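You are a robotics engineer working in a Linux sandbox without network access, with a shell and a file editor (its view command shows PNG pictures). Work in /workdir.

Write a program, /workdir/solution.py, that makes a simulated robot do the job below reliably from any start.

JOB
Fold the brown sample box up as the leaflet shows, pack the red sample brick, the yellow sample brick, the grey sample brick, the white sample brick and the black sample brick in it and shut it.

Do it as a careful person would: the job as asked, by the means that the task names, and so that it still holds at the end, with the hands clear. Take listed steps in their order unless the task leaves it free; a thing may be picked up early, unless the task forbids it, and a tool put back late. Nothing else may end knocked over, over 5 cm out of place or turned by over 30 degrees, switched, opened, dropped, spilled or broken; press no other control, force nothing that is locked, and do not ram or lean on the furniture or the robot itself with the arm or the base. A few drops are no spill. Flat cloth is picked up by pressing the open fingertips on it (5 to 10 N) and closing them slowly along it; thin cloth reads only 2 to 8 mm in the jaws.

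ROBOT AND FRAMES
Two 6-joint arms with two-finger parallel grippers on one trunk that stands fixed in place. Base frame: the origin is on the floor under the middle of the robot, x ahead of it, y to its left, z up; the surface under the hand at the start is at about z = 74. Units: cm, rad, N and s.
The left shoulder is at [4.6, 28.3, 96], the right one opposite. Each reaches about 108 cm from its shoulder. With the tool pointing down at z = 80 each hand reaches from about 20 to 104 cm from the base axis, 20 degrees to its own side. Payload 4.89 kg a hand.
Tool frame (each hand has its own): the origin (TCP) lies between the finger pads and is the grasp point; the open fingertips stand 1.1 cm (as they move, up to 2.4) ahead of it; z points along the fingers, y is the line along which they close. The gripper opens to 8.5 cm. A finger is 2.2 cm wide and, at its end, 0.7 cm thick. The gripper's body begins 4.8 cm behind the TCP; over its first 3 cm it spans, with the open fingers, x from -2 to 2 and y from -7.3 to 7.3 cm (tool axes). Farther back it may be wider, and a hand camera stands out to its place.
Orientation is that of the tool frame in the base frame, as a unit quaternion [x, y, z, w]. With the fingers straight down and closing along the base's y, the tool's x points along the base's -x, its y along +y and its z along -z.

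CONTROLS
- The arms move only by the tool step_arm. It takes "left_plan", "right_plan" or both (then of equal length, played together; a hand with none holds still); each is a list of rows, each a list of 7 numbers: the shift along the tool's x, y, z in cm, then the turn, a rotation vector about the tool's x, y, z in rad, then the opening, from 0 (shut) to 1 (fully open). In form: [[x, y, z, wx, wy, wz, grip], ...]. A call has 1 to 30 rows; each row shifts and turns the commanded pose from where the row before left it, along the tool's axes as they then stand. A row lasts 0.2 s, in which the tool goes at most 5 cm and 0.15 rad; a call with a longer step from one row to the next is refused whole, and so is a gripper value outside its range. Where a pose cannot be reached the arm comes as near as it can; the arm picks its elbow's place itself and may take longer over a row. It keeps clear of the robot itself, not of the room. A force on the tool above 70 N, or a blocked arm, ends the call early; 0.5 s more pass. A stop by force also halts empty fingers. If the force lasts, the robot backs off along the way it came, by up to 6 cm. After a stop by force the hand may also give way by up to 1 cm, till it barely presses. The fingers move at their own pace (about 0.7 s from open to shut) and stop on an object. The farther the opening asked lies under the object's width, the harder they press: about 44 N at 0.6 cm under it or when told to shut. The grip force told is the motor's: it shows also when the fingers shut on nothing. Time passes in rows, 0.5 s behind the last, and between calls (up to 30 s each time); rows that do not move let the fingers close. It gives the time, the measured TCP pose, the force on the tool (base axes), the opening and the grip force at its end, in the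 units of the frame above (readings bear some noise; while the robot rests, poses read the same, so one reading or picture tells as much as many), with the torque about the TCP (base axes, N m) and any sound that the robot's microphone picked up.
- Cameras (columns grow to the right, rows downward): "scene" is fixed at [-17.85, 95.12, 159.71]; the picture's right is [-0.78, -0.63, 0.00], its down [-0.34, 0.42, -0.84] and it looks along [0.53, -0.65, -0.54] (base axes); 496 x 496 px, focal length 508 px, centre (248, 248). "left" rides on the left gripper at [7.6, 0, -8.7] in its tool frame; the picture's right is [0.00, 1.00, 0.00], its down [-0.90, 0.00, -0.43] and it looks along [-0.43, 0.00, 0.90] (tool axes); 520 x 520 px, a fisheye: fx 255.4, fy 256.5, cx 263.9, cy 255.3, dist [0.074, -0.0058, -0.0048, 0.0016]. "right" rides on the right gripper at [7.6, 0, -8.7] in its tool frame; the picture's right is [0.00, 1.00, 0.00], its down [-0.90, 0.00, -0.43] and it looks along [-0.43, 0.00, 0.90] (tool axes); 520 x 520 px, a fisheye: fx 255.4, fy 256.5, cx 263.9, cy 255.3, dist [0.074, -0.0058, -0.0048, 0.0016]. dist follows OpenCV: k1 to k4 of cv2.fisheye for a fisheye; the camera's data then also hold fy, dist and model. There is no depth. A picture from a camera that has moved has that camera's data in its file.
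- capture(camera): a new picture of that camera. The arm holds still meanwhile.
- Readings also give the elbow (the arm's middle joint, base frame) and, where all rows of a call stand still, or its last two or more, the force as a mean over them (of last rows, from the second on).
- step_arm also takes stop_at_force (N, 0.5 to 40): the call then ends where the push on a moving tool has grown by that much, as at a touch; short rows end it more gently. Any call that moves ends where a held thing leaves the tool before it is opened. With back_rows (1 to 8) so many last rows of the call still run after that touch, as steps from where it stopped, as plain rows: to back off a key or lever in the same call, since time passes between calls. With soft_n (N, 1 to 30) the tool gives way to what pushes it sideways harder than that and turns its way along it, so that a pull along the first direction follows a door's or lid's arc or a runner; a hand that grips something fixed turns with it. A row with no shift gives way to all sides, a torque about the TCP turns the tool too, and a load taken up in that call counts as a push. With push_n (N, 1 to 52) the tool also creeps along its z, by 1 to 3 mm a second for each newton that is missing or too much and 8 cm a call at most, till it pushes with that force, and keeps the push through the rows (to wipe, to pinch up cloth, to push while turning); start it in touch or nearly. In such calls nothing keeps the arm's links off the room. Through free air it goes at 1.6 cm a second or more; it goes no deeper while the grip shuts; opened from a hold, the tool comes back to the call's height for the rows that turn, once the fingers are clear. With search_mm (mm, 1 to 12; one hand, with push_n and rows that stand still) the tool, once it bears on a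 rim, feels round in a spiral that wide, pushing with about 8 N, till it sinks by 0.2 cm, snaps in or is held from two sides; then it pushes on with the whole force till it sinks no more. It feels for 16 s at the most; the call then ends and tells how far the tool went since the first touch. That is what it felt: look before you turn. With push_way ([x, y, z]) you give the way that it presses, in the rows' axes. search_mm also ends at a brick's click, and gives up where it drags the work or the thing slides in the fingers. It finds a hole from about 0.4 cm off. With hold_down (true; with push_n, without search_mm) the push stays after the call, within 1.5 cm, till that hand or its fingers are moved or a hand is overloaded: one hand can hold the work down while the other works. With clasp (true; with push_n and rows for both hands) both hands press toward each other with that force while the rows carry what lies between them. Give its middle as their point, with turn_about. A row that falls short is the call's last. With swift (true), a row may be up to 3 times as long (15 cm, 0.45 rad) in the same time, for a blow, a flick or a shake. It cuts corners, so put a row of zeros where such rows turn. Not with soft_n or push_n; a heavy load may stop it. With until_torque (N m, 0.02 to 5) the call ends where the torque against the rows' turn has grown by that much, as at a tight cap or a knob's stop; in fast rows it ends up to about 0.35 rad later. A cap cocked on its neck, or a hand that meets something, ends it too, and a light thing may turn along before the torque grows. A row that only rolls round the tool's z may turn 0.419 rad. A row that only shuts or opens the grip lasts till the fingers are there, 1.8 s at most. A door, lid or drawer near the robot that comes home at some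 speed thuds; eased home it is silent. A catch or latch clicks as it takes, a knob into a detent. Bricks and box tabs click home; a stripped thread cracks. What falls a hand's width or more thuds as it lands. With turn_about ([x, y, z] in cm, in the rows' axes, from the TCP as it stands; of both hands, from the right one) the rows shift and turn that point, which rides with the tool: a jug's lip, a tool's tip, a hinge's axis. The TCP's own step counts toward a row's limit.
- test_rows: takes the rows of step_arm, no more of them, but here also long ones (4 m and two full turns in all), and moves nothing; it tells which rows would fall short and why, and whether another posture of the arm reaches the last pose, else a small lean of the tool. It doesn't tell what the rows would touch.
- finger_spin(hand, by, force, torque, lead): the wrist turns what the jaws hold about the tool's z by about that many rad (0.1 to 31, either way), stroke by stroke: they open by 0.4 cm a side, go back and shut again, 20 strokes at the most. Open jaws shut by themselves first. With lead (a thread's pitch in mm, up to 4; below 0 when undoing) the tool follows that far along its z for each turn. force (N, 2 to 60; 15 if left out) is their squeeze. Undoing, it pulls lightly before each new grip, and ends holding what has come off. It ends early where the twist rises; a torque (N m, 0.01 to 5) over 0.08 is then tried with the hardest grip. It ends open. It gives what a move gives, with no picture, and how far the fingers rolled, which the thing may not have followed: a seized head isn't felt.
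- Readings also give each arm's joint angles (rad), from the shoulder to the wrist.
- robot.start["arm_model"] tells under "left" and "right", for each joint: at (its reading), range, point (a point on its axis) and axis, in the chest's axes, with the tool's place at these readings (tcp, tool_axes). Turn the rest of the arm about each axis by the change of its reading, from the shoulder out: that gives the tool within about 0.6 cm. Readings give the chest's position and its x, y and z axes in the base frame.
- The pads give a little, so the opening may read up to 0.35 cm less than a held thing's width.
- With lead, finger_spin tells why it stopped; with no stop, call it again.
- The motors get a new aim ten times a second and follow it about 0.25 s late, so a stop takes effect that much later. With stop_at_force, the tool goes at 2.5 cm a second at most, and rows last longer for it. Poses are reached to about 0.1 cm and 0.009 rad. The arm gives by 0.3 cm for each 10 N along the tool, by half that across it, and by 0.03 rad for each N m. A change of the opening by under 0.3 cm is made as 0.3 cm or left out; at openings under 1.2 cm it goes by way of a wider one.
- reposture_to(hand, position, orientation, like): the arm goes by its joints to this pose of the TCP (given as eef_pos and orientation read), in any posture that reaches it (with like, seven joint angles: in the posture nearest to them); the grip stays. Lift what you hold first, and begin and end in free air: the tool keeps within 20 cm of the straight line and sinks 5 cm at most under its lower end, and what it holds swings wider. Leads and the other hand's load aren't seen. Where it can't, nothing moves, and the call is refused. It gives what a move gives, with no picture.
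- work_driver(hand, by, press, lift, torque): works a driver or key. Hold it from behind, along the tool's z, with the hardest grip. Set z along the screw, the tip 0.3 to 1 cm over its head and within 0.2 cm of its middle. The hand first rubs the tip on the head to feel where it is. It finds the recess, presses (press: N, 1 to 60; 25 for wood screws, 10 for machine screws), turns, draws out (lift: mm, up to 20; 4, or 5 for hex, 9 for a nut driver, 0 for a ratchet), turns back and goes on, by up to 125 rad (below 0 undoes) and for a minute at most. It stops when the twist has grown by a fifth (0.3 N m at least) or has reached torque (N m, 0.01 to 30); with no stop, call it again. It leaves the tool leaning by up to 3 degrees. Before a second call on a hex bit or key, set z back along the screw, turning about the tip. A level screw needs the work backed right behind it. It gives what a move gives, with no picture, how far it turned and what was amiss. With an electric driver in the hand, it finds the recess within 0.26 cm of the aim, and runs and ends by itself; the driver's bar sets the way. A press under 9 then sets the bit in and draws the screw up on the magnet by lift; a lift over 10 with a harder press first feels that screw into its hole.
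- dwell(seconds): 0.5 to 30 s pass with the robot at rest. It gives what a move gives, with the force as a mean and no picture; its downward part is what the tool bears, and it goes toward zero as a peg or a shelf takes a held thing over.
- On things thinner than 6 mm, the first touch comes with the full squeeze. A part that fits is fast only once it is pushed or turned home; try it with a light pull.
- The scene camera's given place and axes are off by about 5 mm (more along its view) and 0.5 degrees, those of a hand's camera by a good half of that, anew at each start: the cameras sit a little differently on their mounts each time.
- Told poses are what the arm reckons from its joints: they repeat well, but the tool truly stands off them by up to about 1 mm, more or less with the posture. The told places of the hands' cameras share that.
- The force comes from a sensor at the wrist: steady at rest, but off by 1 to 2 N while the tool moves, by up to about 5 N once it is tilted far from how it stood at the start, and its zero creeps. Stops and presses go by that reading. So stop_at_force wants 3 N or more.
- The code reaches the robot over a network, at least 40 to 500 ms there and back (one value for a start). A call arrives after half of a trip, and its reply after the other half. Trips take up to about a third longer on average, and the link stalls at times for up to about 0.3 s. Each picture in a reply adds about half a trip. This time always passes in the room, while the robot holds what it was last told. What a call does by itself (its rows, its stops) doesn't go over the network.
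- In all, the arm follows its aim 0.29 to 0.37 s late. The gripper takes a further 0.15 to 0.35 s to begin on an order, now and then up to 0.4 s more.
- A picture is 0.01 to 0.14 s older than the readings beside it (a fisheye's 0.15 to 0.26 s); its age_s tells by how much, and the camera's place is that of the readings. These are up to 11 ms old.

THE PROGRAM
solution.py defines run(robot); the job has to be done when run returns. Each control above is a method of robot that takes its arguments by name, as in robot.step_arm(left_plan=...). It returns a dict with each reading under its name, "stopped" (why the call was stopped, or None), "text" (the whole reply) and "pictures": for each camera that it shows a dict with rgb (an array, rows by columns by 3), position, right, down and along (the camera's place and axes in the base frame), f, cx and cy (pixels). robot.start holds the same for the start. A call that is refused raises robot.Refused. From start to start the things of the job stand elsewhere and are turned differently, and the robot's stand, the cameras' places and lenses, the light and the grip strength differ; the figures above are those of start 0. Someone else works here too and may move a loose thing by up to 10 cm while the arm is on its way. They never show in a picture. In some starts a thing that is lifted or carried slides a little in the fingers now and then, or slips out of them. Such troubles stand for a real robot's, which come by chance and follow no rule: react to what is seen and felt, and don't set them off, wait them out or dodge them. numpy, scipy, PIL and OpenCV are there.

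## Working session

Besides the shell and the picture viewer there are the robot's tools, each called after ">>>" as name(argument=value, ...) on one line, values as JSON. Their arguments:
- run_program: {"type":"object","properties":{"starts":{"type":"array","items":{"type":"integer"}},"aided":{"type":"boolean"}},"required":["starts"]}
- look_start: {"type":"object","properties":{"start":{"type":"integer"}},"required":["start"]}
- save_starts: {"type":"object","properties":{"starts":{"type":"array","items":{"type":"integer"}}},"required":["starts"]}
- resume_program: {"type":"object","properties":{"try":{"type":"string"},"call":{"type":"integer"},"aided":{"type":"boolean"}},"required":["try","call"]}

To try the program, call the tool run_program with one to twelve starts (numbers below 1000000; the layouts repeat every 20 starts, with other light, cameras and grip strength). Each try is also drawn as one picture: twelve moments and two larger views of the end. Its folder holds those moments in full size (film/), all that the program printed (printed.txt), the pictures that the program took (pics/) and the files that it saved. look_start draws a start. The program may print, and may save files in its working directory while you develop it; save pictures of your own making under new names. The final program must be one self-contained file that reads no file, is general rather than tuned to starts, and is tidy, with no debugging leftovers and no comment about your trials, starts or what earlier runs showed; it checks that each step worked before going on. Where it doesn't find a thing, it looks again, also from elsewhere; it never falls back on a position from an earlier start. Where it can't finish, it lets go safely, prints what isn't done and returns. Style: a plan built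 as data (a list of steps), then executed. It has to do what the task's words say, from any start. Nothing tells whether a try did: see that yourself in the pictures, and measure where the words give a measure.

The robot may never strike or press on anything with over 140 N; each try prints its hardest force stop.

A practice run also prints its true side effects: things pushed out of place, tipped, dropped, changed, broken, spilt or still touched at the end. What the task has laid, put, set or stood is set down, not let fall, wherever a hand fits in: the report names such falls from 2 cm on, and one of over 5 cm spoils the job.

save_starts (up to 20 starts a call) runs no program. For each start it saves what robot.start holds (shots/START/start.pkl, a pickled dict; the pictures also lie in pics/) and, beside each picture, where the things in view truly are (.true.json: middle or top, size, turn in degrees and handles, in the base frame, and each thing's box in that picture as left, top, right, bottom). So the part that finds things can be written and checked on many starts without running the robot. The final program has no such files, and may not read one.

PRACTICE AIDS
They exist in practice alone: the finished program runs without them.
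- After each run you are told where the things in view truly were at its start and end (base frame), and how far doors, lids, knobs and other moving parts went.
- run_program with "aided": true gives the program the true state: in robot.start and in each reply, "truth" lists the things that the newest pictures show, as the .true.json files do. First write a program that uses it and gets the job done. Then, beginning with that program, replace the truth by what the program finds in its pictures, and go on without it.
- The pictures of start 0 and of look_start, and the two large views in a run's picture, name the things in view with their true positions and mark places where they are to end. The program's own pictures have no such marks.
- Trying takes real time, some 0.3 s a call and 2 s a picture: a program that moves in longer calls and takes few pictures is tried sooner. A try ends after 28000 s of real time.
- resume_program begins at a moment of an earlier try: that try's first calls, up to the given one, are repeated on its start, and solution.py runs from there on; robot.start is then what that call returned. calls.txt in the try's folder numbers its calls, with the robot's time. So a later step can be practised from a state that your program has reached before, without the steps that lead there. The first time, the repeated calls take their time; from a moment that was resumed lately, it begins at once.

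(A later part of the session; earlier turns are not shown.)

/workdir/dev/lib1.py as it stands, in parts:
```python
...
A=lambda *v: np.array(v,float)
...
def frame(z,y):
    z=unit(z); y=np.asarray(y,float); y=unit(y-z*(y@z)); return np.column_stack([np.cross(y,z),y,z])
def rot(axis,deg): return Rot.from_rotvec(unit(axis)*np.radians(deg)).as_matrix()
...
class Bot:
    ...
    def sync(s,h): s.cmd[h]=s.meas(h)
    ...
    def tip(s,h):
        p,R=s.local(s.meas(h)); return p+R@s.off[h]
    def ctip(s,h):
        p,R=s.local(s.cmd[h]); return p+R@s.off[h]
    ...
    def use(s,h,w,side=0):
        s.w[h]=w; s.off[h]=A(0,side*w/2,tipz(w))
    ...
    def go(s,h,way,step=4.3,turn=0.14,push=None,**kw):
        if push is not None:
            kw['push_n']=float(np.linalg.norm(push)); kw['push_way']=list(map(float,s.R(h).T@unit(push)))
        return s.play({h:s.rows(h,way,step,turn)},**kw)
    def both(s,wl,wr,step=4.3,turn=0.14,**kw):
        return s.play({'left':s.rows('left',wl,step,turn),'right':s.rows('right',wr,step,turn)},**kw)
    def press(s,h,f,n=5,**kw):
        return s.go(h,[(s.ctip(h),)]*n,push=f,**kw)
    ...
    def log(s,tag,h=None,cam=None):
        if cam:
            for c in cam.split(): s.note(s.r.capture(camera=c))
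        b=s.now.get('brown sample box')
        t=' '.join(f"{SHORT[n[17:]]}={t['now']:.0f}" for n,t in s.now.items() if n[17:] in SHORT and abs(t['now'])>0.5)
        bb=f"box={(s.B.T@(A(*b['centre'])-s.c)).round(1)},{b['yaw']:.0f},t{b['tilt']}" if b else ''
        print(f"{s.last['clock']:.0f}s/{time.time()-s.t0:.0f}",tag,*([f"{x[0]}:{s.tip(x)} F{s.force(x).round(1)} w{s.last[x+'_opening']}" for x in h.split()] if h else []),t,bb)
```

>>> run_program(starts=[3,23,43,63], aided=true)

```text
start 3: the program ran to its end; ended at 31 s after 18 calls; force stops 0; side effects: sample box is still touched; picture: runs/006_start3/film.png
truly, at the start (base frame, cm): brown sample box middle [48.6, -4.0, 74.1], turned -88.0 degrees; red sample brick middle [54.6, -27.9, 74.9], turned 36.0 degrees; brown sample box inside top [48.8, -4.0, 74.3], turned -88.0 degrees; yellow sample brick middle [44.5, -26.2, 74.9], turned 2.0 degrees; grey sample brick middle [63.9, -21.0, 74.9], turned -35.0 degrees; white sample brick middle [55.2, 24.6, 74.9], turned 44.0 degrees; black sample brick middle [46.6, 21.9, 74.9], turned -162.0 degrees; leaflet middle [76.5, 35.3, 87.3], turned -101.0 degrees; brown sample box left lid wing middle [67.6, 7.6, 74.1], turned to 0.0 degrees (shut 90.0, open 0.0); brown sample box left back ear middle [57.9, 8.3, 74.1], turned to 0.0 degrees (shut 90.0, open 0.0); brown sample box right back ear middle [58.7, -15.7, 74.1], turned to 0.0 degrees (shut 90.0, open 0.0); brown sample box right side middle [49.0, -16.0, 74.1], turned to 0.0 degrees (shut 90.0, open 0.0); brown sample box left side middle [48.2, 8.0, 74.1], turned to 0.0 degrees (shut 90.0, open 0.0); brown sample box right lid wing middle [68.3, -14.4, 74.1], turned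 to 0.0 degrees (shut 90.0, open 0.0); brown sample box lid middle [67.6, -3.4, 74.1], turned to 0.0 degrees (shut 90.0, open 0.0); brown sample box right front ear middle [39.0, -16.4, 74.1], turned to -0.0 degrees (shut 90.0, open 0.0)
truly, at the end (base frame, cm): brown sample box middle [48.6, -4.0, 74.1], turned -88.0 degrees; red sample brick middle [54.6, -27.9, 74.9], turned 36.0 degrees; brown sample box inside top [48.8, -4.0, 74.3], turned -88.0 degrees; yellow sample brick middle [44.5, -26.2, 74.9], turned 2.0 degrees; grey sample brick middle [63.9, -21.0, 74.9], turned -35.0 degrees; white sample brick middle [55.2, 24.6, 74.9], turned 44.0 degrees; black sample brick middle [46.6, 21.9, 74.9], turned -162.0 degrees; brown sample box left side middle [48.2, 8.0, 74.1], turned to 0.0 degrees (shut 90.0, open 0.0); brown sample box right side middle [49.0, -16.1, 74.1], turned to 0.0 degrees (shut 90.0, open 0.0); brown sample box front wall middle [38.9, -4.4, 74.1], turned to 0.0 degrees (shut 90.0, open 0.0); brown sample box back wall middle [58.4, -3.7, 74.1], turned to 0.0 degrees (shut 90.0, open 0.0); brown sample box left back ear middle [57.9, 8.3, 74.1], turned to 0.0 degrees (shut 90.0, open 0.0); brown sample box left front ear middle [38.2, 7.6, 74.2], turned to 0.0 degrees (shut 90.0, open 0.0); brown sample box right back ear middle [58.8, -15.7, 74.2], turned to 0.0 degrees (shut 90.0, open 0.0); brown sample box right front ear middle [39.1, -16.4, 74.2], turned to 0.0 degrees (shut 90.0, open 0.0); brown sample box wall top middle [36.2, -4.5, 74.2], turned to -0.0 degrees (shut 90.0, open 0.0)
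truly, parts that move: brown sample box left lid wing turns from 90 (shut) to 0 (open) degrees: 0 at the start, 0 to 0 on the way, 0 at the end; brown sample box left back ear turns from 90 (shut) to 0 (open) degrees: 0 at the start, 0 to 0 on the way, 0 at the end; brown sample box right back ear turns from 90 (shut) to 0 (open) degrees: 0 at the start, 0 to 0 on the way, 0 at the end; brown sample box right side turns from 90 (shut) to 0 (open) degrees: 0 at the start, 0 to 0 on the way, 0 at the end; brown sample box left side turns from 90 (shut) to 0 (open) degrees: 0 at the start, 0 to 0 on the way, 0 at the end; brown sample box right lid wing turns from 90 (shut) to 0 (open) degrees: 0 at the start, 0 to 0 on the way, 0 at the end; brown sample box lid turns from 90 (shut) to 0 (open) degrees: 0 at the start, 0 to 0 on the way, 0 at the end; brown sample box right front ear turns from 90 (shut) to 0 (open) degrees: -0 at the start, -0 to -0 on the way, 0 at the end
variant 4 12 5
3s/6 above l:[-3.94 -0.01  1.03] F[-2.   0.1  0.4] w0.0 r:[15.2  -0.04  0.85] F[ 0.2 -0.1 -0.1] w4.0  box=[0.  0.  0.1],-88,t0
6s/9 L hold l:[-3.97 -0.02  0.37] F[-3.2 -3.  13.6] w0.0  box=[0.  0.  0.1],-88,t0
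8s/14 R table r:[15.21 -0.06  0.1 ] F[0.1 0.3 0.6] w4.0  box=[0.  0.  0.1],-88,t0
10s/16 R up r:[15.19 -0.1   0.19] F[-0.1  0.1 -0.1] w4.0  box=[0.  0.  0.1],-88,t0
12s/24 R edge r:[14.16 -0.04  0.29] F[ 2.  -0.2  3.6] w4.04 l:[-3.96 -0.01  0.36] F[-3.4 -3.3 15.6] w0.0  box=[0.  0.  0.1],-88,t0
14s/27 lift r:[14.02 -0.09  0.34] F[ 1.   0.5 -0.2] w4.0  box=[0.  0.  0.1],-88,t0
16s/30 lift r:[13.68 -0.06  0.65] F[ 0.4  0.3 -0.9] w4.0  box=[0.  0.  0.1],-88,t0
18s/33 lift r:[13.19 -0.03  0.99] F[ 0.6 -0.  -0.1] w4.0  box=[0.  0.  0.1],-88,t0
19s/36 lift r:[12.77 -0.09  1.35] F[ 0.1  0.5 -0.1] w4.0  box=[0.  0.  0.1],-88,t0
21s/39 lift r:[12.32 -0.08  1.74] F[ 0.4  0.5 -0.8] w4.0  box=[0.  0.  0.1],-88,t0
24s/43 lift r:[11.37 -0.11  2.42] F[ 0.6  0.4 -0.2] w4.0  box=[0.  0.  0.1],-88,t0
26s/48 lift r:[10.57 -0.03  3.14] F[-0.1  0.3 -0.2] w4.0  box=[0.  0.  0.1],-88,t0
28s/51 lift r:[ 9.83 -0.07  3.71] F[ 0.5  0.5 -0.1] w4.0  box=[0.  0.  0.1],-88,t0
30s/54 lift r:[ 9.19 -0.08  4.11] F[-0.2  0.5 -0.3] w4.0  box=[0.  0.  0.1],-88,t0
30s/60 end  box=[0.  0.  0.1],-88,t0

start 23: the program ran to its end; ended at 29 s after 18 calls; force stops 0; side effects: sample box is still touched; picture: runs/006_start23/film.png
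truly, at the start (base frame, cm): brown sample box middle [48.6, -4.0, 74.1], turned -88.0 degrees; red sample brick middle [54.6, -27.9, 74.9], turned 36.0 degrees; brown sample box inside top [48.8, -4.0, 74.3], turned -88.0 degrees; yellow sample brick middle [44.6, -26.2, 74.9], turned 2.0 degrees; grey sample brick middle [63.9, -20.9, 74.9], turned -35.0 degrees; white sample brick middle [55.2, 24.6, 74.9], turned 44.0 degrees; black sample brick middle [46.6, 21.9, 74.9], turned -162.0 degrees; leaflet middle [76.5, 35.3, 87.3], turned -101.0 degrees; brown sample box left back ear middle [57.9, 8.3, 74.1], turned to 0.0 degrees (shut 90.0, open 0.0); brown sample box left side middle [48.2, 8.0, 74.1], turned to 0.0 degrees (shut 90.0, open 0.0); brown sample box left lid wing middle [67.6, 7.6, 74.1], turned to 0.0 degrees (shut 90.0, open 0.0); brown sample box right lid wing middle [68.3, -14.3, 74.1], turned to 0.0 degrees (shut 90.0, open 0.0); brown sample box right back ear middle [58.7, -15.7, 74.1], turned to 0.0 degrees (shut 90.0, open 0.0); brown sample box left front ear middle [38.2, 7.6, 74.1], turned to -0.0 degrees (shut 90.0, open 0.0); brown sample box right side middle [49.0, -16.0, 74.1], turned to 0.0 degrees (shut 90.0, open 0.0); brown sample box back wall middle [58.4, -3.7, 74.1], turned to -0.0 degrees (shut 90.0, open 0.0)
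truly, at the end (base frame, cm): brown sample box middle [48.6, -4.0, 74.1], turned -88.0 degrees; red sample brick middle [54.6, -27.9, 74.9], turned 36.0 degrees; brown sample box inside top [48.8, -4.0, 74.3], turned -88.0 degrees; yellow sample brick middle [44.6, -26.2, 74.9], turned 2.0 degrees; grey sample brick middle [63.9, -20.9, 74.9], turned -35.0 degrees; white sample brick middle [55.2, 24.6, 74.9], turned 44.0 degrees; black sample brick middle [46.6, 21.9, 74.9], turned -162.0 degrees; brown sample box left side middle [48.2, 8.0, 74.1], turned to 0.0 degrees (shut 90.0, open 0.0); brown sample box right side middle [49.1, -16.0, 74.1], turned to 0.0 degrees (shut 90.0, open 0.0); brown sample box front wall middle [38.9, -4.3, 74.1], turned to 0.0 degrees (shut 90.0, open 0.0); brown sample box back wall middle [58.4, -3.7, 74.1], turned to 0.0 degrees (shut 90.0, open 0.0); brown sample box left back ear middle [57.9, 8.3, 74.2], turned to 0.0 degrees (shut 90.0, open 0.0); brown sample box left front ear middle [38.2, 7.6, 74.2], turned to 0.0 degrees (shut 90.0, open 0.0); brown sample box right back ear middle [58.8, -15.7, 74.1], turned to 0.0 degrees (shut 90.0, open 0.0); brown sample box right front ear middle [39.1, -16.4, 74.2], turned to -0.0 degrees (shut 90.0, open 0.0); brown sample box wall top middle [36.2, -4.4, 74.2], turned to -0.0 degrees (shut 90.0, open 0.0)
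truly, parts that move: brown sample box left back ear turns from 90 (shut) to 0 (open) degrees: 0 at the start, 0 to 0 on the way, 0 at the end; brown sample box left side turns from 90 (shut) to 0 (open) degrees: 0 at the start, 0 to 0 on the way, 0 at the end; brown sample box left lid wing turns from 90 (shut) to 0 (open) degrees: 0 at the start, 0 to 0 on the way, 0 at the end; brown sample box right lid wing turns from 90 (shut) to 0 (open) degrees: 0 at the start, 0 to 0 on the way, 0 at the end; brown sample box right back ear turns from 90 (shut) to 0 (open) degrees: 0 at the start, 0 to 0 on the way, 0 at the end; brown sample box left front ear turns from 90 (shut) to 0 (open) degrees: -0 at the start, -0 to -0 on the way, 0 at the end; brown sample box right side turns from 90 (shut) to 0 (open) degrees: 0 at the start, 0 to 8.9 on the way, 0 at the end; brown sample box back wall turns from 90 (shut) to 0 (open) degrees: -0 at the start, -0 to -0 on the way, 0 at the end
variant 8 5 5
3s/5 above l:[-3.98  0.    1.07] F[0.8 0.6 0.1] w0.0 r:[15.24 -0.09  0.83] F[ 0.4  0.4 -0.7] w8.03  box=[0.  0.  0.1],-88,t0
6s/9 L hold l:[-3.98 -0.03  0.33] F[-0.9 -3.1 15.1] w0.0  box=[0.  0.  0.1],-88,t0
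8s/14 R table r:[15.21 -0.11 -0.01] F[-0.3  0.6  2.4] w8.03  box=[0.  0.  0.1],-88,t0
9s/15 R up r:[15.2  -0.13  0.  ] F[-0.3 -0.1 -0.1] w8.03  box=[0.  0.  0.1],-88,t0
12s/23 R edge r:[14.27 -0.08 -0.04] F[ 4.6 -0.3 -0.4] w8.09 l:[-3.98 -0.02  0.33] F[-0.9 -2.8 15. ] w0.0  box=[0.  0.  0.1],-88,t0
14s/26 lift r:[14.25 -0.08  0.2 ] F[ 6.3 -0.1 -1.2] w8.12 Rs=3 box=[0.  0.  0.1],-88,t0
15s/29 lift r:[14.27 -0.08  0.42] F[ 3.8  1.4 -2. ] w8.09 Rs=5 box=[0.  0.  0.1],-88,t0
17s/32 lift r:[14.2  -0.08  0.74] F[ 4.7  0.7 -2.4] w8.09 Rs=9 box=[0.  0.  0.1],-88,t0
18s/35 lift r:[13.98 -0.07  1.17] F[ 0.1  0.3 -1. ] w8.03  box=[0.  0.  0.1],-88,t0
20s/39 lift r:[13.46 -0.13  1.59] F[-0.4  0.5 -0.6] w8.03  box=[0.  0.  0.1],-88,t0
22s/43 lift r:[12.43 -0.1   2.32] F[ 0.1  0.4 -0.4] w8.03  box=[0.  0.  0.1],-88,t0
24s/46 lift r:[11.58 -0.06  2.89] F[ 0.2  0.4 -0.8] w8.03  box=[0.  0.  0.1],-88,t0
26s/51 lift r:[10.82 -0.15  3.49] F[ 0.1 -0.  -0.6] w8.03  box=[0.  0.  0.1],-88,t0
28s/55 lift r:[10.28 -0.04  3.96] F[ 0.4  0.1 -0.4] w8.03  box=[0.  0.  0.1],-88,t0
28s/60 end  box=[0.  0.  0.1],-88,t0

start 43: the program ran to its end; ended at 27 s after 18 calls; force stops 0; side effects: sample box is still touched; picture: runs/006_start43/film.png
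truly, at the start (base frame, cm): brown sample box middle [48.6, -4.0, 74.1], turned -88.0 degrees; red sample brick middle [54.6, -27.9, 74.9], turned 36.0 degrees; brown sample box inside top [48.8, -4.0, 74.3], turned -88.0 degrees; yellow sample brick middle [44.6, -26.2, 74.9], turned 2.0 degrees; grey sample brick middle [63.9, -20.9, 74.9], turned -35.0 degrees; white sample brick middle [55.2, 24.6, 74.9], turned 44.0 degrees; black sample brick middle [46.6, 21.9, 74.9], turned -162.0 degrees; leaflet middle [76.5, 35.3, 87.3], turned -101.0 degrees; brown sample box left lid wing middle [67.6, 7.6, 74.1], turned to 0.0 degrees (shut 90.0, open 0.0); brown sample box left back ear middle [57.9, 8.3, 74.1], turned to 0.0 degrees (shut 90.0, open 0.0); brown sample box left side middle [48.2, 8.0, 74.1], turned to 0.0 degrees (shut 90.0, open 0.0); brown sample box right lid wing middle [68.3, -14.3, 74.1], turned to 0.0 degrees (shut 90.0, open 0.0); brown sample box right back ear middle [58.7, -15.7, 74.1], turned to 0.0 degrees (shut 90.0, open 0.0); brown sample box lid middle [67.6, -3.4, 74.1], turned to 0.0 degrees (shut 90.0, open 0.0); brown sample box back wall middle [58.4, -3.7, 74.1], turned to -0.0 degrees (shut 90.0, open 0.0); brown sample box right side middle [49.0, -16.0, 74.1], turned to 0.0 degrees (shut 90.0, open 0.0)
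truly, at the end (base frame, cm): brown sample box middle [48.6, -4.0, 74.1], turned -88.0 degrees; red sample brick middle [54.6, -27.9, 74.9], turned 36.0 degrees; brown sample box inside top [48.8, -4.0, 74.3], turned -88.0 degrees; yellow sample brick middle [44.6, -26.2, 74.9], turned 2.0 degrees; grey sample brick middle [63.9, -20.9, 74.9], turned -35.0 degrees; white sample brick middle [55.2, 24.6, 74.9], turned 44.0 degrees; black sample brick middle [46.6, 21.9, 74.9], turned -162.0 degrees; brown sample box left side middle [48.2, 8.0, 74.1], turned to 0.0 degrees (shut 90.0, open 0.0); brown sample box right side middle [49.0, -16.0, 74.1], turned to 0.0 degrees (shut 90.0, open 0.0); brown sample box front wall middle [38.9, -4.4, 74.1], turned to 0.0 degrees (shut 90.0, open 0.0); brown sample box back wall middle [58.4, -3.7, 74.1], turned to 0.0 degrees (shut 90.0, open 0.0); brown sample box left back ear middle [57.9, 8.3, 74.1], turned to 0.0 degrees (shut 90.0, open 0.0); brown sample box left front ear middle [38.2, 7.6, 74.2], turned to 0.0 degrees (shut 90.0, open 0.0); brown sample box right back ear middle [58.8, -15.7, 74.2], turned to 0.1 degrees (shut 90.0, open 0.0); brown sample box right front ear middle [39.1, -16.4, 74.2], turned to 0.0 degrees (shut 90.0, open 0.0); brown sample box wall top middle [36.2, -4.5, 74.2], turned to -0.0 degrees (shut 90.0, open 0.0)
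truly, parts that move: brown sample box left lid wing turns from 90 (shut) to 0 (open) degrees: 0 at the start, 0 to 0 on the way, 0 at the end; brown sample box left back ear turns from 90 (shut) to 0 (open) degrees: 0 at the start, 0 to 0 on the way, 0 at the end; brown sample box left side turns from 90 (shut) to 0 (open) degrees: 0 at the start, 0 to 0 on the way, 0 at the end; brown sample box right lid wing turns from 90 (shut) to 0 (open) degrees: 0 at the start, 0 to 0 on the way, 0 at the end; brown sample box right back ear turns from 90 (shut) to 0 (open) degrees: 0 at the start, 0 to 0.1 on the way, 0.1 at the end; brown sample box lid turns from 90 (shut) to 0 (open) degrees: 0 at the start, 0 to 0 on the way, 0 at the end; brown sample box back wall turns from 90 (shut) to 0 (open) degrees: -0 at the start, -0 to -0 on the way, 0 at the end; brown sample box right side turns from 90 (shut) to 0 (open) degrees: 0 at the start, 0 to 0 on the way, 0 at the end
variant 4 25 5
3s/6 above l:[-3.91 -0.02  1.04] F[ 0.3 -0.7  0.6] w0.0 r:[15.28 -0.02  0.79] F[-1.3  0.   0.2] w4.0  box=[0.  0.  0.1],-88,t0
6s/9 L hold l:[-3.91 -0.01  0.39] F[-0.6 -3.1 13.3] w0.0  box=[0.  0.  0.1],-88,t0
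8s/14 R table r:[15.25 -0.07  0.24] F[-0.7 -0.6  1.1] w4.0  box=[0.  0.  0.1],-88,t0
9s/16 R up r:[15.24  0.01  0.33] F[-0.9 -0.4  0.6] w4.0  box=[0.  0.  0.1],-88,t0
11s/24 R edge r:[13.93 -0.    0.44] F[ 1.5 -0.1  4.3] w4.0 l:[-3.91 -0.01  0.38] F[-0.7 -3.2 15.6] w0.0  box=[0.  0.  0.1],-88,t0
13s/26 lift r:[13.68 -0.02  0.52] F[-0.7 -0.3  0.4] w4.0  box=[0.  0.  0.1],-88,t0
14s/28 lift r:[13.31  0.    0.74] F[-0.6 -0.2  0. ] w4.0  box=[0.  0.  0.1],-88,t0
16s/31 lift r:[12.71  0.    1.01] F[-0.4 -0.6 -0.3] w4.0  box=[0.  0.  0.1],-88,t0
17s/33 lift r:[12.18 -0.04  1.47] F[-1.1 -0.3 -0.5] w4.0  box=[0.  0.  0.1],-88,t0
18s/36 lift r:[11.55 -0.02  1.85] F[-1.2  0.1 -0.4] w4.0  box=[0.  0.  0.1],-88,t0
21s/40 lift r:[10.32 -0.03  2.54] F[-0.6 -0.9 -0.3] w4.0  box=[0.  0.  0.1],-88,t0
23s/44 lift r:[ 9.29 -0.01  3.19] F[-1.  -0.3 -0.6] w4.0  box=[0.  0.  0.1],-88,t0
25s/48 lift r:[ 8.43 -0.02  3.8 ] F[-1.4 -0.3 -0.6] w4.0  box=[0.  0.  0.1],-88,t0
26s/51 lift r:[7.68 0.02 4.27] F[-0.5 -0.6 -0.1] w4.0  box=[0.  0.  0.1],-88,t0
26s/55 end  box=[0.  0.  0.1],-88,t0

start 63: the program ran to its end; ended at 27 s after 18 calls; force stops 0; side effects: sample box is still touched; picture: runs/006_start63/film.png
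truly, at the start (base frame, cm): brown sample box middle [48.6, -4.0, 74.1], turned -88.0 degrees; red sample brick middle [54.6, -27.9, 74.9], turned 36.0 degrees; brown sample box inside top [48.8, -4.0, 74.3], turned -88.0 degrees; yellow sample brick middle [44.6, -26.2, 74.9], turned 2.0 degrees; grey sample brick middle [63.9, -20.9, 74.9], turned -35.0 degrees; white sample brick middle [55.2, 24.6, 74.9], turned 44.0 degrees; black sample brick middle [46.6, 21.9, 74.9], turned -162.0 degrees; brown sample box left lid wing middle [67.6, 7.6, 74.1], turned to 0.0 degrees (shut 90.0, open 0.0); brown sample box left back ear middle [57.9, 8.3, 74.1], turned to 0.0 degrees (shut 90.0, open 0.0); leaflet middle [76.5, 35.3, 87.3], turned -101.0 degrees; brown sample box left side middle [48.2, 8.0, 74.1], turned to 0.0 degrees (shut 90.0, open 0.0); brown sample box right lid wing middle [68.3, -14.3, 74.1], turned to 0.0 degrees (shut 90.0, open 0.0); brown sample box right back ear middle [58.7, -15.7, 74.1], turned to 0.0 degrees (shut 90.0, open 0.0); brown sample box lid middle [67.6, -3.4, 74.1], turned to 0.0 degrees (shut 90.0, open 0.0); brown sample box back wall middle [58.4, -3.7, 74.1], turned to -0.0 degrees (shut 90.0, open 0.0); brown sample box lid flap middle [76.4, -3.1, 74.1], turned to 0.0 degrees (shut 90.0, open 0.0)
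truly, at the end (base frame, cm): brown sample box middle [48.6, -4.0, 74.1], turned -88.0 degrees; red sample brick middle [54.6, -27.9, 74.9], turned 36.0 degrees; brown sample box inside top [48.8, -4.0, 74.3], turned -88.0 degrees; yellow sample brick middle [44.6, -26.2, 74.9], turned 2.0 degrees; grey sample brick middle [63.9, -20.9, 74.9], turned -35.0 degrees; white sample brick middle [55.2, 24.6, 74.9], turned 44.0 degrees; black sample brick middle [46.6, 21.9, 74.9], turned -162.0 degrees; brown sample box right side middle [49.0, -16.0, 74.1], turned to 0.0 degrees (shut 90.0, open 0.0); brown sample box left side middle [48.2, 8.0, 74.1], turned to 0.0 degrees (shut 90.0, open 0.0); brown sample box front wall middle [38.9, -4.4, 74.1], turned to 0.0 degrees (shut 90.0, open 0.0); brown sample box back wall middle [58.4, -3.7, 74.1], turned to 0.0 degrees (shut 90.0, open 0.0); brown sample box right back ear middle [58.8, -15.7, 74.2], turned to 0.0 degrees (shut 90.0, open 0.0); brown sample box right front ear middle [39.1, -16.4, 74.2], turned to -0.0 degrees (shut 90.0, open 0.0); brown sample box left back ear middle [57.9, 8.3, 74.2], turned to 0.0 degrees (shut 90.0, open 0.0); brown sample box left front ear middle [38.2, 7.6, 74.2], turned to 0.0 degrees (shut 90.0, open 0.0); brown sample box wall top middle [36.2, -4.5, 74.2], turned to -0.0 degrees (shut 90.0, open 0.0)
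truly, parts that move: brown sample box left lid wing turns from 90 (shut) to 0 (open) degrees: 0 at the start, 0 to 0 on the way, 0 at the end; brown sample box left back ear turns from 90 (shut) to 0 (open) degrees: 0 at the start, 0 to 0 on the way, 0 at the end; brown sample box left side turns from 90 (shut) to 0 (open) degrees: 0 at the start, 0 to 0 on the way, 0 at the end; brown sample box right lid wing turns from 90 (shut) to 0 (open) degrees: 0 at the start, 0 to 0 on the way, 0 at the end; brown sample box right back ear turns from 90 (shut) to 0 (open) degrees: 0 at the start, 0 to 0 on the way, 0 at the end; brown sample box lid turns from 90 (shut) to 0 (open) degrees: 0 at the start, 0 to 0 on the way, 0 at the end; brown sample box back wall turns from 90 (shut) to 0 (open) degrees: -0 at the start, -0 to -0 on the way, 0 at the end; brown sample box lid flap turns from 90 (shut) to 0 (open) degrees: 0 at the start, 0 to 0 on the way, 0 at the end
variant 0 0 4
3s/5 above l:[-3.95  0.02  1.06] F[-0.7  0.3 -0.4] w0.0 r:[15.64 -0.04  0.87] F[ 0.1 -0.9 -0.1] w0.0  box=[0.  0.  0.1],-88,t0
5s/9 L hold l:[-3.98 -0.02  0.34] F[-1.8 -3.  15. ] w0.0  box=[0.  0.  0.1],-88,t0
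7s/14 R table r:[15.62 -0.07  0.1 ] F[ 0.6 -0.2 -0.2] w0.0  box=[0.  0.  0.1],-88,t0
8s/16 R up r:[15.62 -0.1   0.2 ] F[ 0.6 -0.2  0.2] w0.0  box=[0.  0.  0.1],-88,t0
11s/23 R edge r:[14.76 -0.05  0.26] F[ 1.5 -1.3  1.1] w0.0 l:[-3.98 -0.02  0.34] F[-1.6 -2.8 15.1] w0.0  box=[0.  0.  0.1],-88,t0
13s/26 lift r:[14.67 -0.06  0.42] F[ 0.7 -0.4 -0.2] w0.0  box=[0.  0.  0.1],-88,t0
14s/29 lift r:[14.42 -0.04  0.66] F[ 0.8 -0.2  0. ] w0.0  box=[0.  0.  0.1],-88,t0
16s/32 lift r:[14.1  -0.11  0.99] F[ 0.2 -0.1 -0.6] w0.0  box=[0.  0.  0.1],-88,t0
17s/35 lift r:[13.78 -0.01  1.32] F[ 0.4 -0.6 -0.5] w0.0  box=[0.  0.  0.1],-88,t0
19s/38 lift r:[13.3  -0.02  1.78] F[ 0.3 -0.8 -0.4] w0.0  box=[0.  0.  0.1],-88,t0
21s/43 lift r:[12.6  -0.04  2.48] F[-0.2 -0.7 -0.1] w0.0  box=[0.  0.  0.1],-88,t0
23s/47 lift r:[11.98 -0.08  3.14] F[ 0.4  0.1 -0.3] w0.0  box=[0.  0.  0.1],-88,t0
25s/51 lift r:[11.41 -0.06  3.66] F[ 1.1 -0.5 -0.8] w0.0  box=[0.  0.  0.1],-88,t0
27s/54 lift r:[11.24 -0.05  4.11] F[ 0.8 -0.3 -0.8] w0.0  box=[0.  0.  0.1],-88,t0
27s/59 end  box=[0.  0.  0.1],-88,t0
```

```bash
cd /workdir; for d in $(ls -d runs/* | tail -4); do echo $d; cat $d/printed.txt; done
```

```text
runs/006_start23
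variant 8 5 5
3s/5 above l:[-3.98  0.    1.07] F[0.8 0.6 0.1] w0.0 r:[15.24 -0.09  0.83] F[ 0.4  0.4 -0.7] w8.03  box=[0.  0.  0.1],-88,t0
6s/9 L hold l:[-3.98 -0.03  0.33] F[-0.9 -3.1 15.1] w0.0  box=[0.  0.  0.1],-88,t0
8s/14 R table r:[15.21 -0.11 -0.01] F[-0.3  0.6  2.4] w8.03  box=[0.  0.  0.1],-88,t0
9s/15 R up r:[15.2  -0.13  0.  ] F[-0.3 -0.1 -0.1] w8.03  box=[0.  0.  0.1],-88,t0
12s/23 R edge r:[14.27 -0.08 -0.04] F[ 4.6 -0.3 -0.4] w8.09 l:[-3.98 -0.02  0.33] F[-0.9 -2.8 15. ] w0.0  box=[0.  0.  0.1],-88,t0
14s/26 lift r:[14.25 -0.08  0.2 ] F[ 6.3 -0.1 -1.2] w8.12 Rs=3 box=[0.  0.  0.1],-88,t0
15s/29 lift r:[14.27 -0.08  0.42] F[ 3.8  1.4 -2. ] w8.09 Rs=5 box=[0.  0.  0.1],-88,t0
17s/32 lift r:[14.2  -0.08  0.74] F[ 4.7  0.7 -2.4] w8.09 Rs=9 box=[0.  0.  0.1],-88,t0
18s/35 lift r:[13.98 -0.07  1.17] F[ 0.1  0.3 -1. ] w8.03  box=[0.  0.  0.1],-88,t0
20s/39 lift r:[13.46 -0.13  1.59] F[-0.4  0.5 -0.6] w8.03  box=[0.  0.  0.1],-88,t0
22s/43 lift r:[12.43 -0.1   2.32] F[ 0.1  0.4 -0.4] w8.03  box=[0.  0.  0.1],-88,t0
24s/46 lift r:[11.58 -0.06  2.89] F[ 0.2  0.4 -0.8] w8.03  box=[0.  0.  0.1],-88,t0
26s/51 lift r:[10.82 -0.15  3.49] F[ 0.1 -0.  -0.6] w8.03  box=[0.  0.  0.1],-88,t0
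28s/55 lift r:[10.28 -0.04  3.96] F[ 0.4  0.1 -0.4] w8.03  box=[0.  0.  0.1],-88,t0
28s/60 end  box=[0.  0.  0.1],-88,t0
runs/006_start3
variant 4 12 5
3s/6 above l:[-3.94 -0.01  1.03] F[-2.   0.1  0.4] w0.0 r:[15.2  -0.04  0.85] F[ 0.2 -0.1 -0.1] w4.0  box=[0.  0.  0.1],-88,t0
6s/9 L hold l:[-3.97 -0.02  0.37] F[-3.2 -3.  13.6] w0.0  box=[0.  0.  0.1],-88,t0
8s/14 R table r:[15.21 -0.06  0.1 ] F[0.1 0.3 0.6] w4.0  box=[0.  0.  0.1],-88,t0
10s/16 R up r:[15.19 -0.1   0.19] F[-0.1  0.1 -0.1] w4.0  box=[0.  0.  0.1],-88,t0
12s/24 R edge r:[14.16 -0.04  0.29] F[ 2.  -0.2  3.6] w4.04 l:[-3.96 -0.01  0.36] F[-3.4 -3.3 15.6] w0.0  box=[0.  0.  0.1],-88,t0
14s/27 lift r:[14.02 -0.09  0.34] F[ 1.   0.5 -0.2] w4.0  box=[0.  0.  0.1],-88,t0
16s/30 lift r:[13.68 -0.06  0.65] F[ 0.4  0.3 -0.9] w4.0  box=[0.  0.  0.1],-88,t0
18s/33 lift r:[13.19 -0.03  0.99] F[ 0.6 -0.  -0.1] w4.0  box=[0.  0.  0.1],-88,t0
19s/36 lift r:[12.77 -0.09  1.35] F[ 0.1  0.5 -0.1] w4.0  box=[0.  0.  0.1],-88,t0
21s/39 lift r:[12.32 -0.08  1.74] F[ 0.4  0.5 -0.8] w4.0  box=[0.  0.  0.1],-88,t0
24s/43 lift r:[11.37 -0.11  2.42] F[ 0.6  0.4 -0.2] w4.0  box=[0.  0.  0.1],-88,t0
26s/48 lift r:[10.57 -0.03  3.14] F[-0.1  0.3 -0.2] w4.0  box=[0.  0.  0.1],-88,t0
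28s/51 lift r:[ 9.83 -0.07  3.71] F[ 0.5  0.5 -0.1] w4.0  box=[0.  0.  0.1],-88,t0
30s/54 lift r:[ 9.19 -0.08  4.11] F[-0.2  0.5 -0.3] w4.0  box=[0.  0.  0.1],-88,t0
30s/60 end  box=[0.  0.  0.1],-88,t0
runs/006_start43
variant 4 25 5
3s/6 above l:[-3.91 -0.02  1.04] F[ 0.3 -0.7  0.6] w0.0 r:[15.28 -0.02  0.79] F[-1.3  0.   0.2] w4.0  box=[0.  0.  0.1],-88,t0
6s/9 L hold l:[-3.91 -0.01  0.39] F[-0.6 -3.1 13.3] w0.0  box=[0.  0.  0.1],-88,t0
8s/14 R table r:[15.25 -0.07  0.24] F[-0.7 -0.6  1.1] w4.0  box=[0.  0.  0.1],-88,t0
9s/16 R up r:[15.24  0.01  0.33] F[-0.9 -0.4  0.6] w4.0  box=[0.  0.  0.1],-88,t0
11s/24 R edge r:[13.93 -0.    0.44] F[ 1.5 -0.1  4.3] w4.0 l:[-3.91 -0.01  0.38] F[-0.7 -3.2 15.6] w0.0  box=[0.  0.  0.1],-88,t0
13s/26 lift r:[13.68 -0.02  0.52] F[-0.7 -0.3  0.4] w4.0  box=[0.  0.  0.1],-88,t0
14s/28 lift r:[13.31  0.    0.74] F[-0.6 -0.2  0. ] w4.0  box=[0.  0.  0.1],-88,t0
16s/31 lift r:[12.71  0.    1.01] F[-0.4 -0.6 -0.3] w4.0  box=[0.  0.  0.1],-88,t0
17s/33 lift r:[12.18 -0.04  1.47] F[-1.1 -0.3 -0.5] w4.0  box=[0.  0.  0.1],-88,t0
18s/36 lift r:[11.55 -0.02  1.85] F[-1.2  0.1 -0.4] w4.0  box=[0.  0.  0.1],-88,t0
21s/40 lift r:[10.32 -0.03  2.54] F[-0.6 -0.9 -0.3] w4.0  box=[0.  0.  0.1],-88,t0
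23s/44 lift r:[ 9.29 -0.01  3.19] F[-1.  -0.3 -0.6] w4.0  box=[0.  0.  0.1],-88,t0
25s/48 lift r:[ 8.43 -0.02  3.8 ] F[-1.4 -0.3 -0.6] w4.0  box=[0.  0.  0.1],-88,t0
26s/51 lift r:[7.68 0.02 4.27] F[-0.5 -0.6 -0.1] w4.0  box=[0.  0.  0.1],-88,t0
26s/55 end  box=[0.  0.  0.1],-88,t0
runs/006_start63
variant 0 0 4
3s/5 above l:[-3.95  0.02  1.06] F[-0.7  0.3 -0.4] w0.0 r:[15.64 -0.04  0.87] F[ 0.1 -0.9 -0.1] w0.0  box=[0.  0.  0.1],-88,t0
5s/9 L hold l:[-3.98 -0.02  0.34] F[-1.8 -3.  15. ] w0.0  box=[0.  0.  0.1],-88,t0
7s/14 R table r:[15.62 -0.07  0.1 ] F[ 0.6 -0.2 -0.2] w0.0  box=[0.  0.  0.1],-88,t0
8s/16 R up r:[15.62 -0.1   0.2 ] F[ 0.6 -0.2  0.2] w0.0  box=[0.  0.  0.1],-88,t0
11s/23 R edge r:[14.76 -0.05  0.26] F[ 1.5 -1.3  1.1] w0.0 l:[-3.98 -0.02  0.34] F[-1.6 -2.8 15.1] w0.0  box=[0.  0.  0.1],-88,t0
13s/26 lift r:[14.67 -0.06  0.42] F[ 0.7 -0.4 -0.2] w0.0  box=[0.  0.  0.1],-88,t0
14s/29 lift r:[14.42 -0.04  0.66] F[ 0.8 -0.2  0. ] w0.0  box=[0.  0.  0.1],-88,t0
16s/32 lift r:[14.1  -0.11  0.99] F[ 0.2 -0.1 -0.6] w0.0  box=[0.  0.  0.1],-88,t0
17s/35 lift r:[13.78 -0.01  1.32] F[ 0.4 -0.6 -0.5] w0.0  box=[0.  0.  0.1],-88,t0
19s/38 lift r:[13.3  -0.02  1.78] F[ 0.3 -0.8 -0.4] w0.0  box=[0.  0.  0.1],-88,t0
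21s/43 lift r:[12.6  -0.04  2.48] F[-0.2 -0.7 -0.1] w0.0  box=[0.  0.  0.1],-88,t0
23s/47 lift r:[11.98 -0.08  3.14] F[ 0.4  0.1 -0.3] w0.0  box=[0.  0.  0.1],-88,t0
25s/51 lift r:[11.41 -0.06  3.66] F[ 1.1 -0.5 -0.8] w0.0  box=[0.  0.  0.1],-88,t0
27s/54 lift r:[11.24 -0.05  4.11] F[ 0.8 -0.3 -0.8] w0.0  box=[0.  0.  0.1],-88,t0
27s/59 end  box=[0.  0.  0.1],-88,t0
```

```bash
cd /workdir; cat > dev/e5.py <<'E'
def run(robot):
    b=Bot(robot)
    w,phi,F=[(6,5,12),(8,4,16),(6,8,9)][b.var]
    print('variant',w,phi,F)
    D=frame((0,0,-1),(-1,0,0))
    RL=rot((0,1,0),-30)@D
    RR=rot((0,1,0),phi)@D
    b.use('left',0); b.use('right',w,-1)
    x0=14.9
    b.both([((-6,0,12),RL),((-6,0,0.7),RL)],[((x0,0,12),RR),((x0,0,0.4),RR)]); b.log('above','left right',cam='right')
    b.press('left',(0,0,-25),6,hold_down=True); b.log('L hold','left')
    b.press('right',(0,0,-4),8); b.log('R table','right')
    z=b.tip('right')[2]
    b.go('right',[((14.3,0,z-0.03),)],step=0.3); b.log('R up','right')
    b.press('right',(-F,0,0),5); b.log('R edge','right left')
    for a in [7,14,21]:
        a=np.radians(a)
        b.go('right',[((b.ctip('right')[0],0,z+4.6*np.sin(a)),)],step=0.15,push=(-F,0,0)); b.log('lift','right')
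        if b.tip('right')[0]<13.7: break
    b.sync('right')
    r=3.0
    for a in [45,70,90,105,120,135,150]:
        s,c=np.sin(np.radians(a)),np.cos(np.radians(a))
        p=A(9.65+r*c+0.125*s,0,0.125+r*s-0.125*c)
        if a==45: p=A(9.65+1.3+0.17,0,1.3+0.125)
        b.go('right',[(p,)],step=0.6); b.log(f'to {a}','right')
        a2=np.radians(a-45)
        b.go('right',[((9.65+r*np.cos(a2)+0.5,0,max(r*np.sin(a2),p[2]) if a>45 else 0.8),)] if a>45 else [((13.5,0,0.8),)],step=0.6); b.log('   back')
    b.log('end',cam='right left')
E
cat dev/lib1.py dev/e5.py > solution.py
```

```text
(no output)
```

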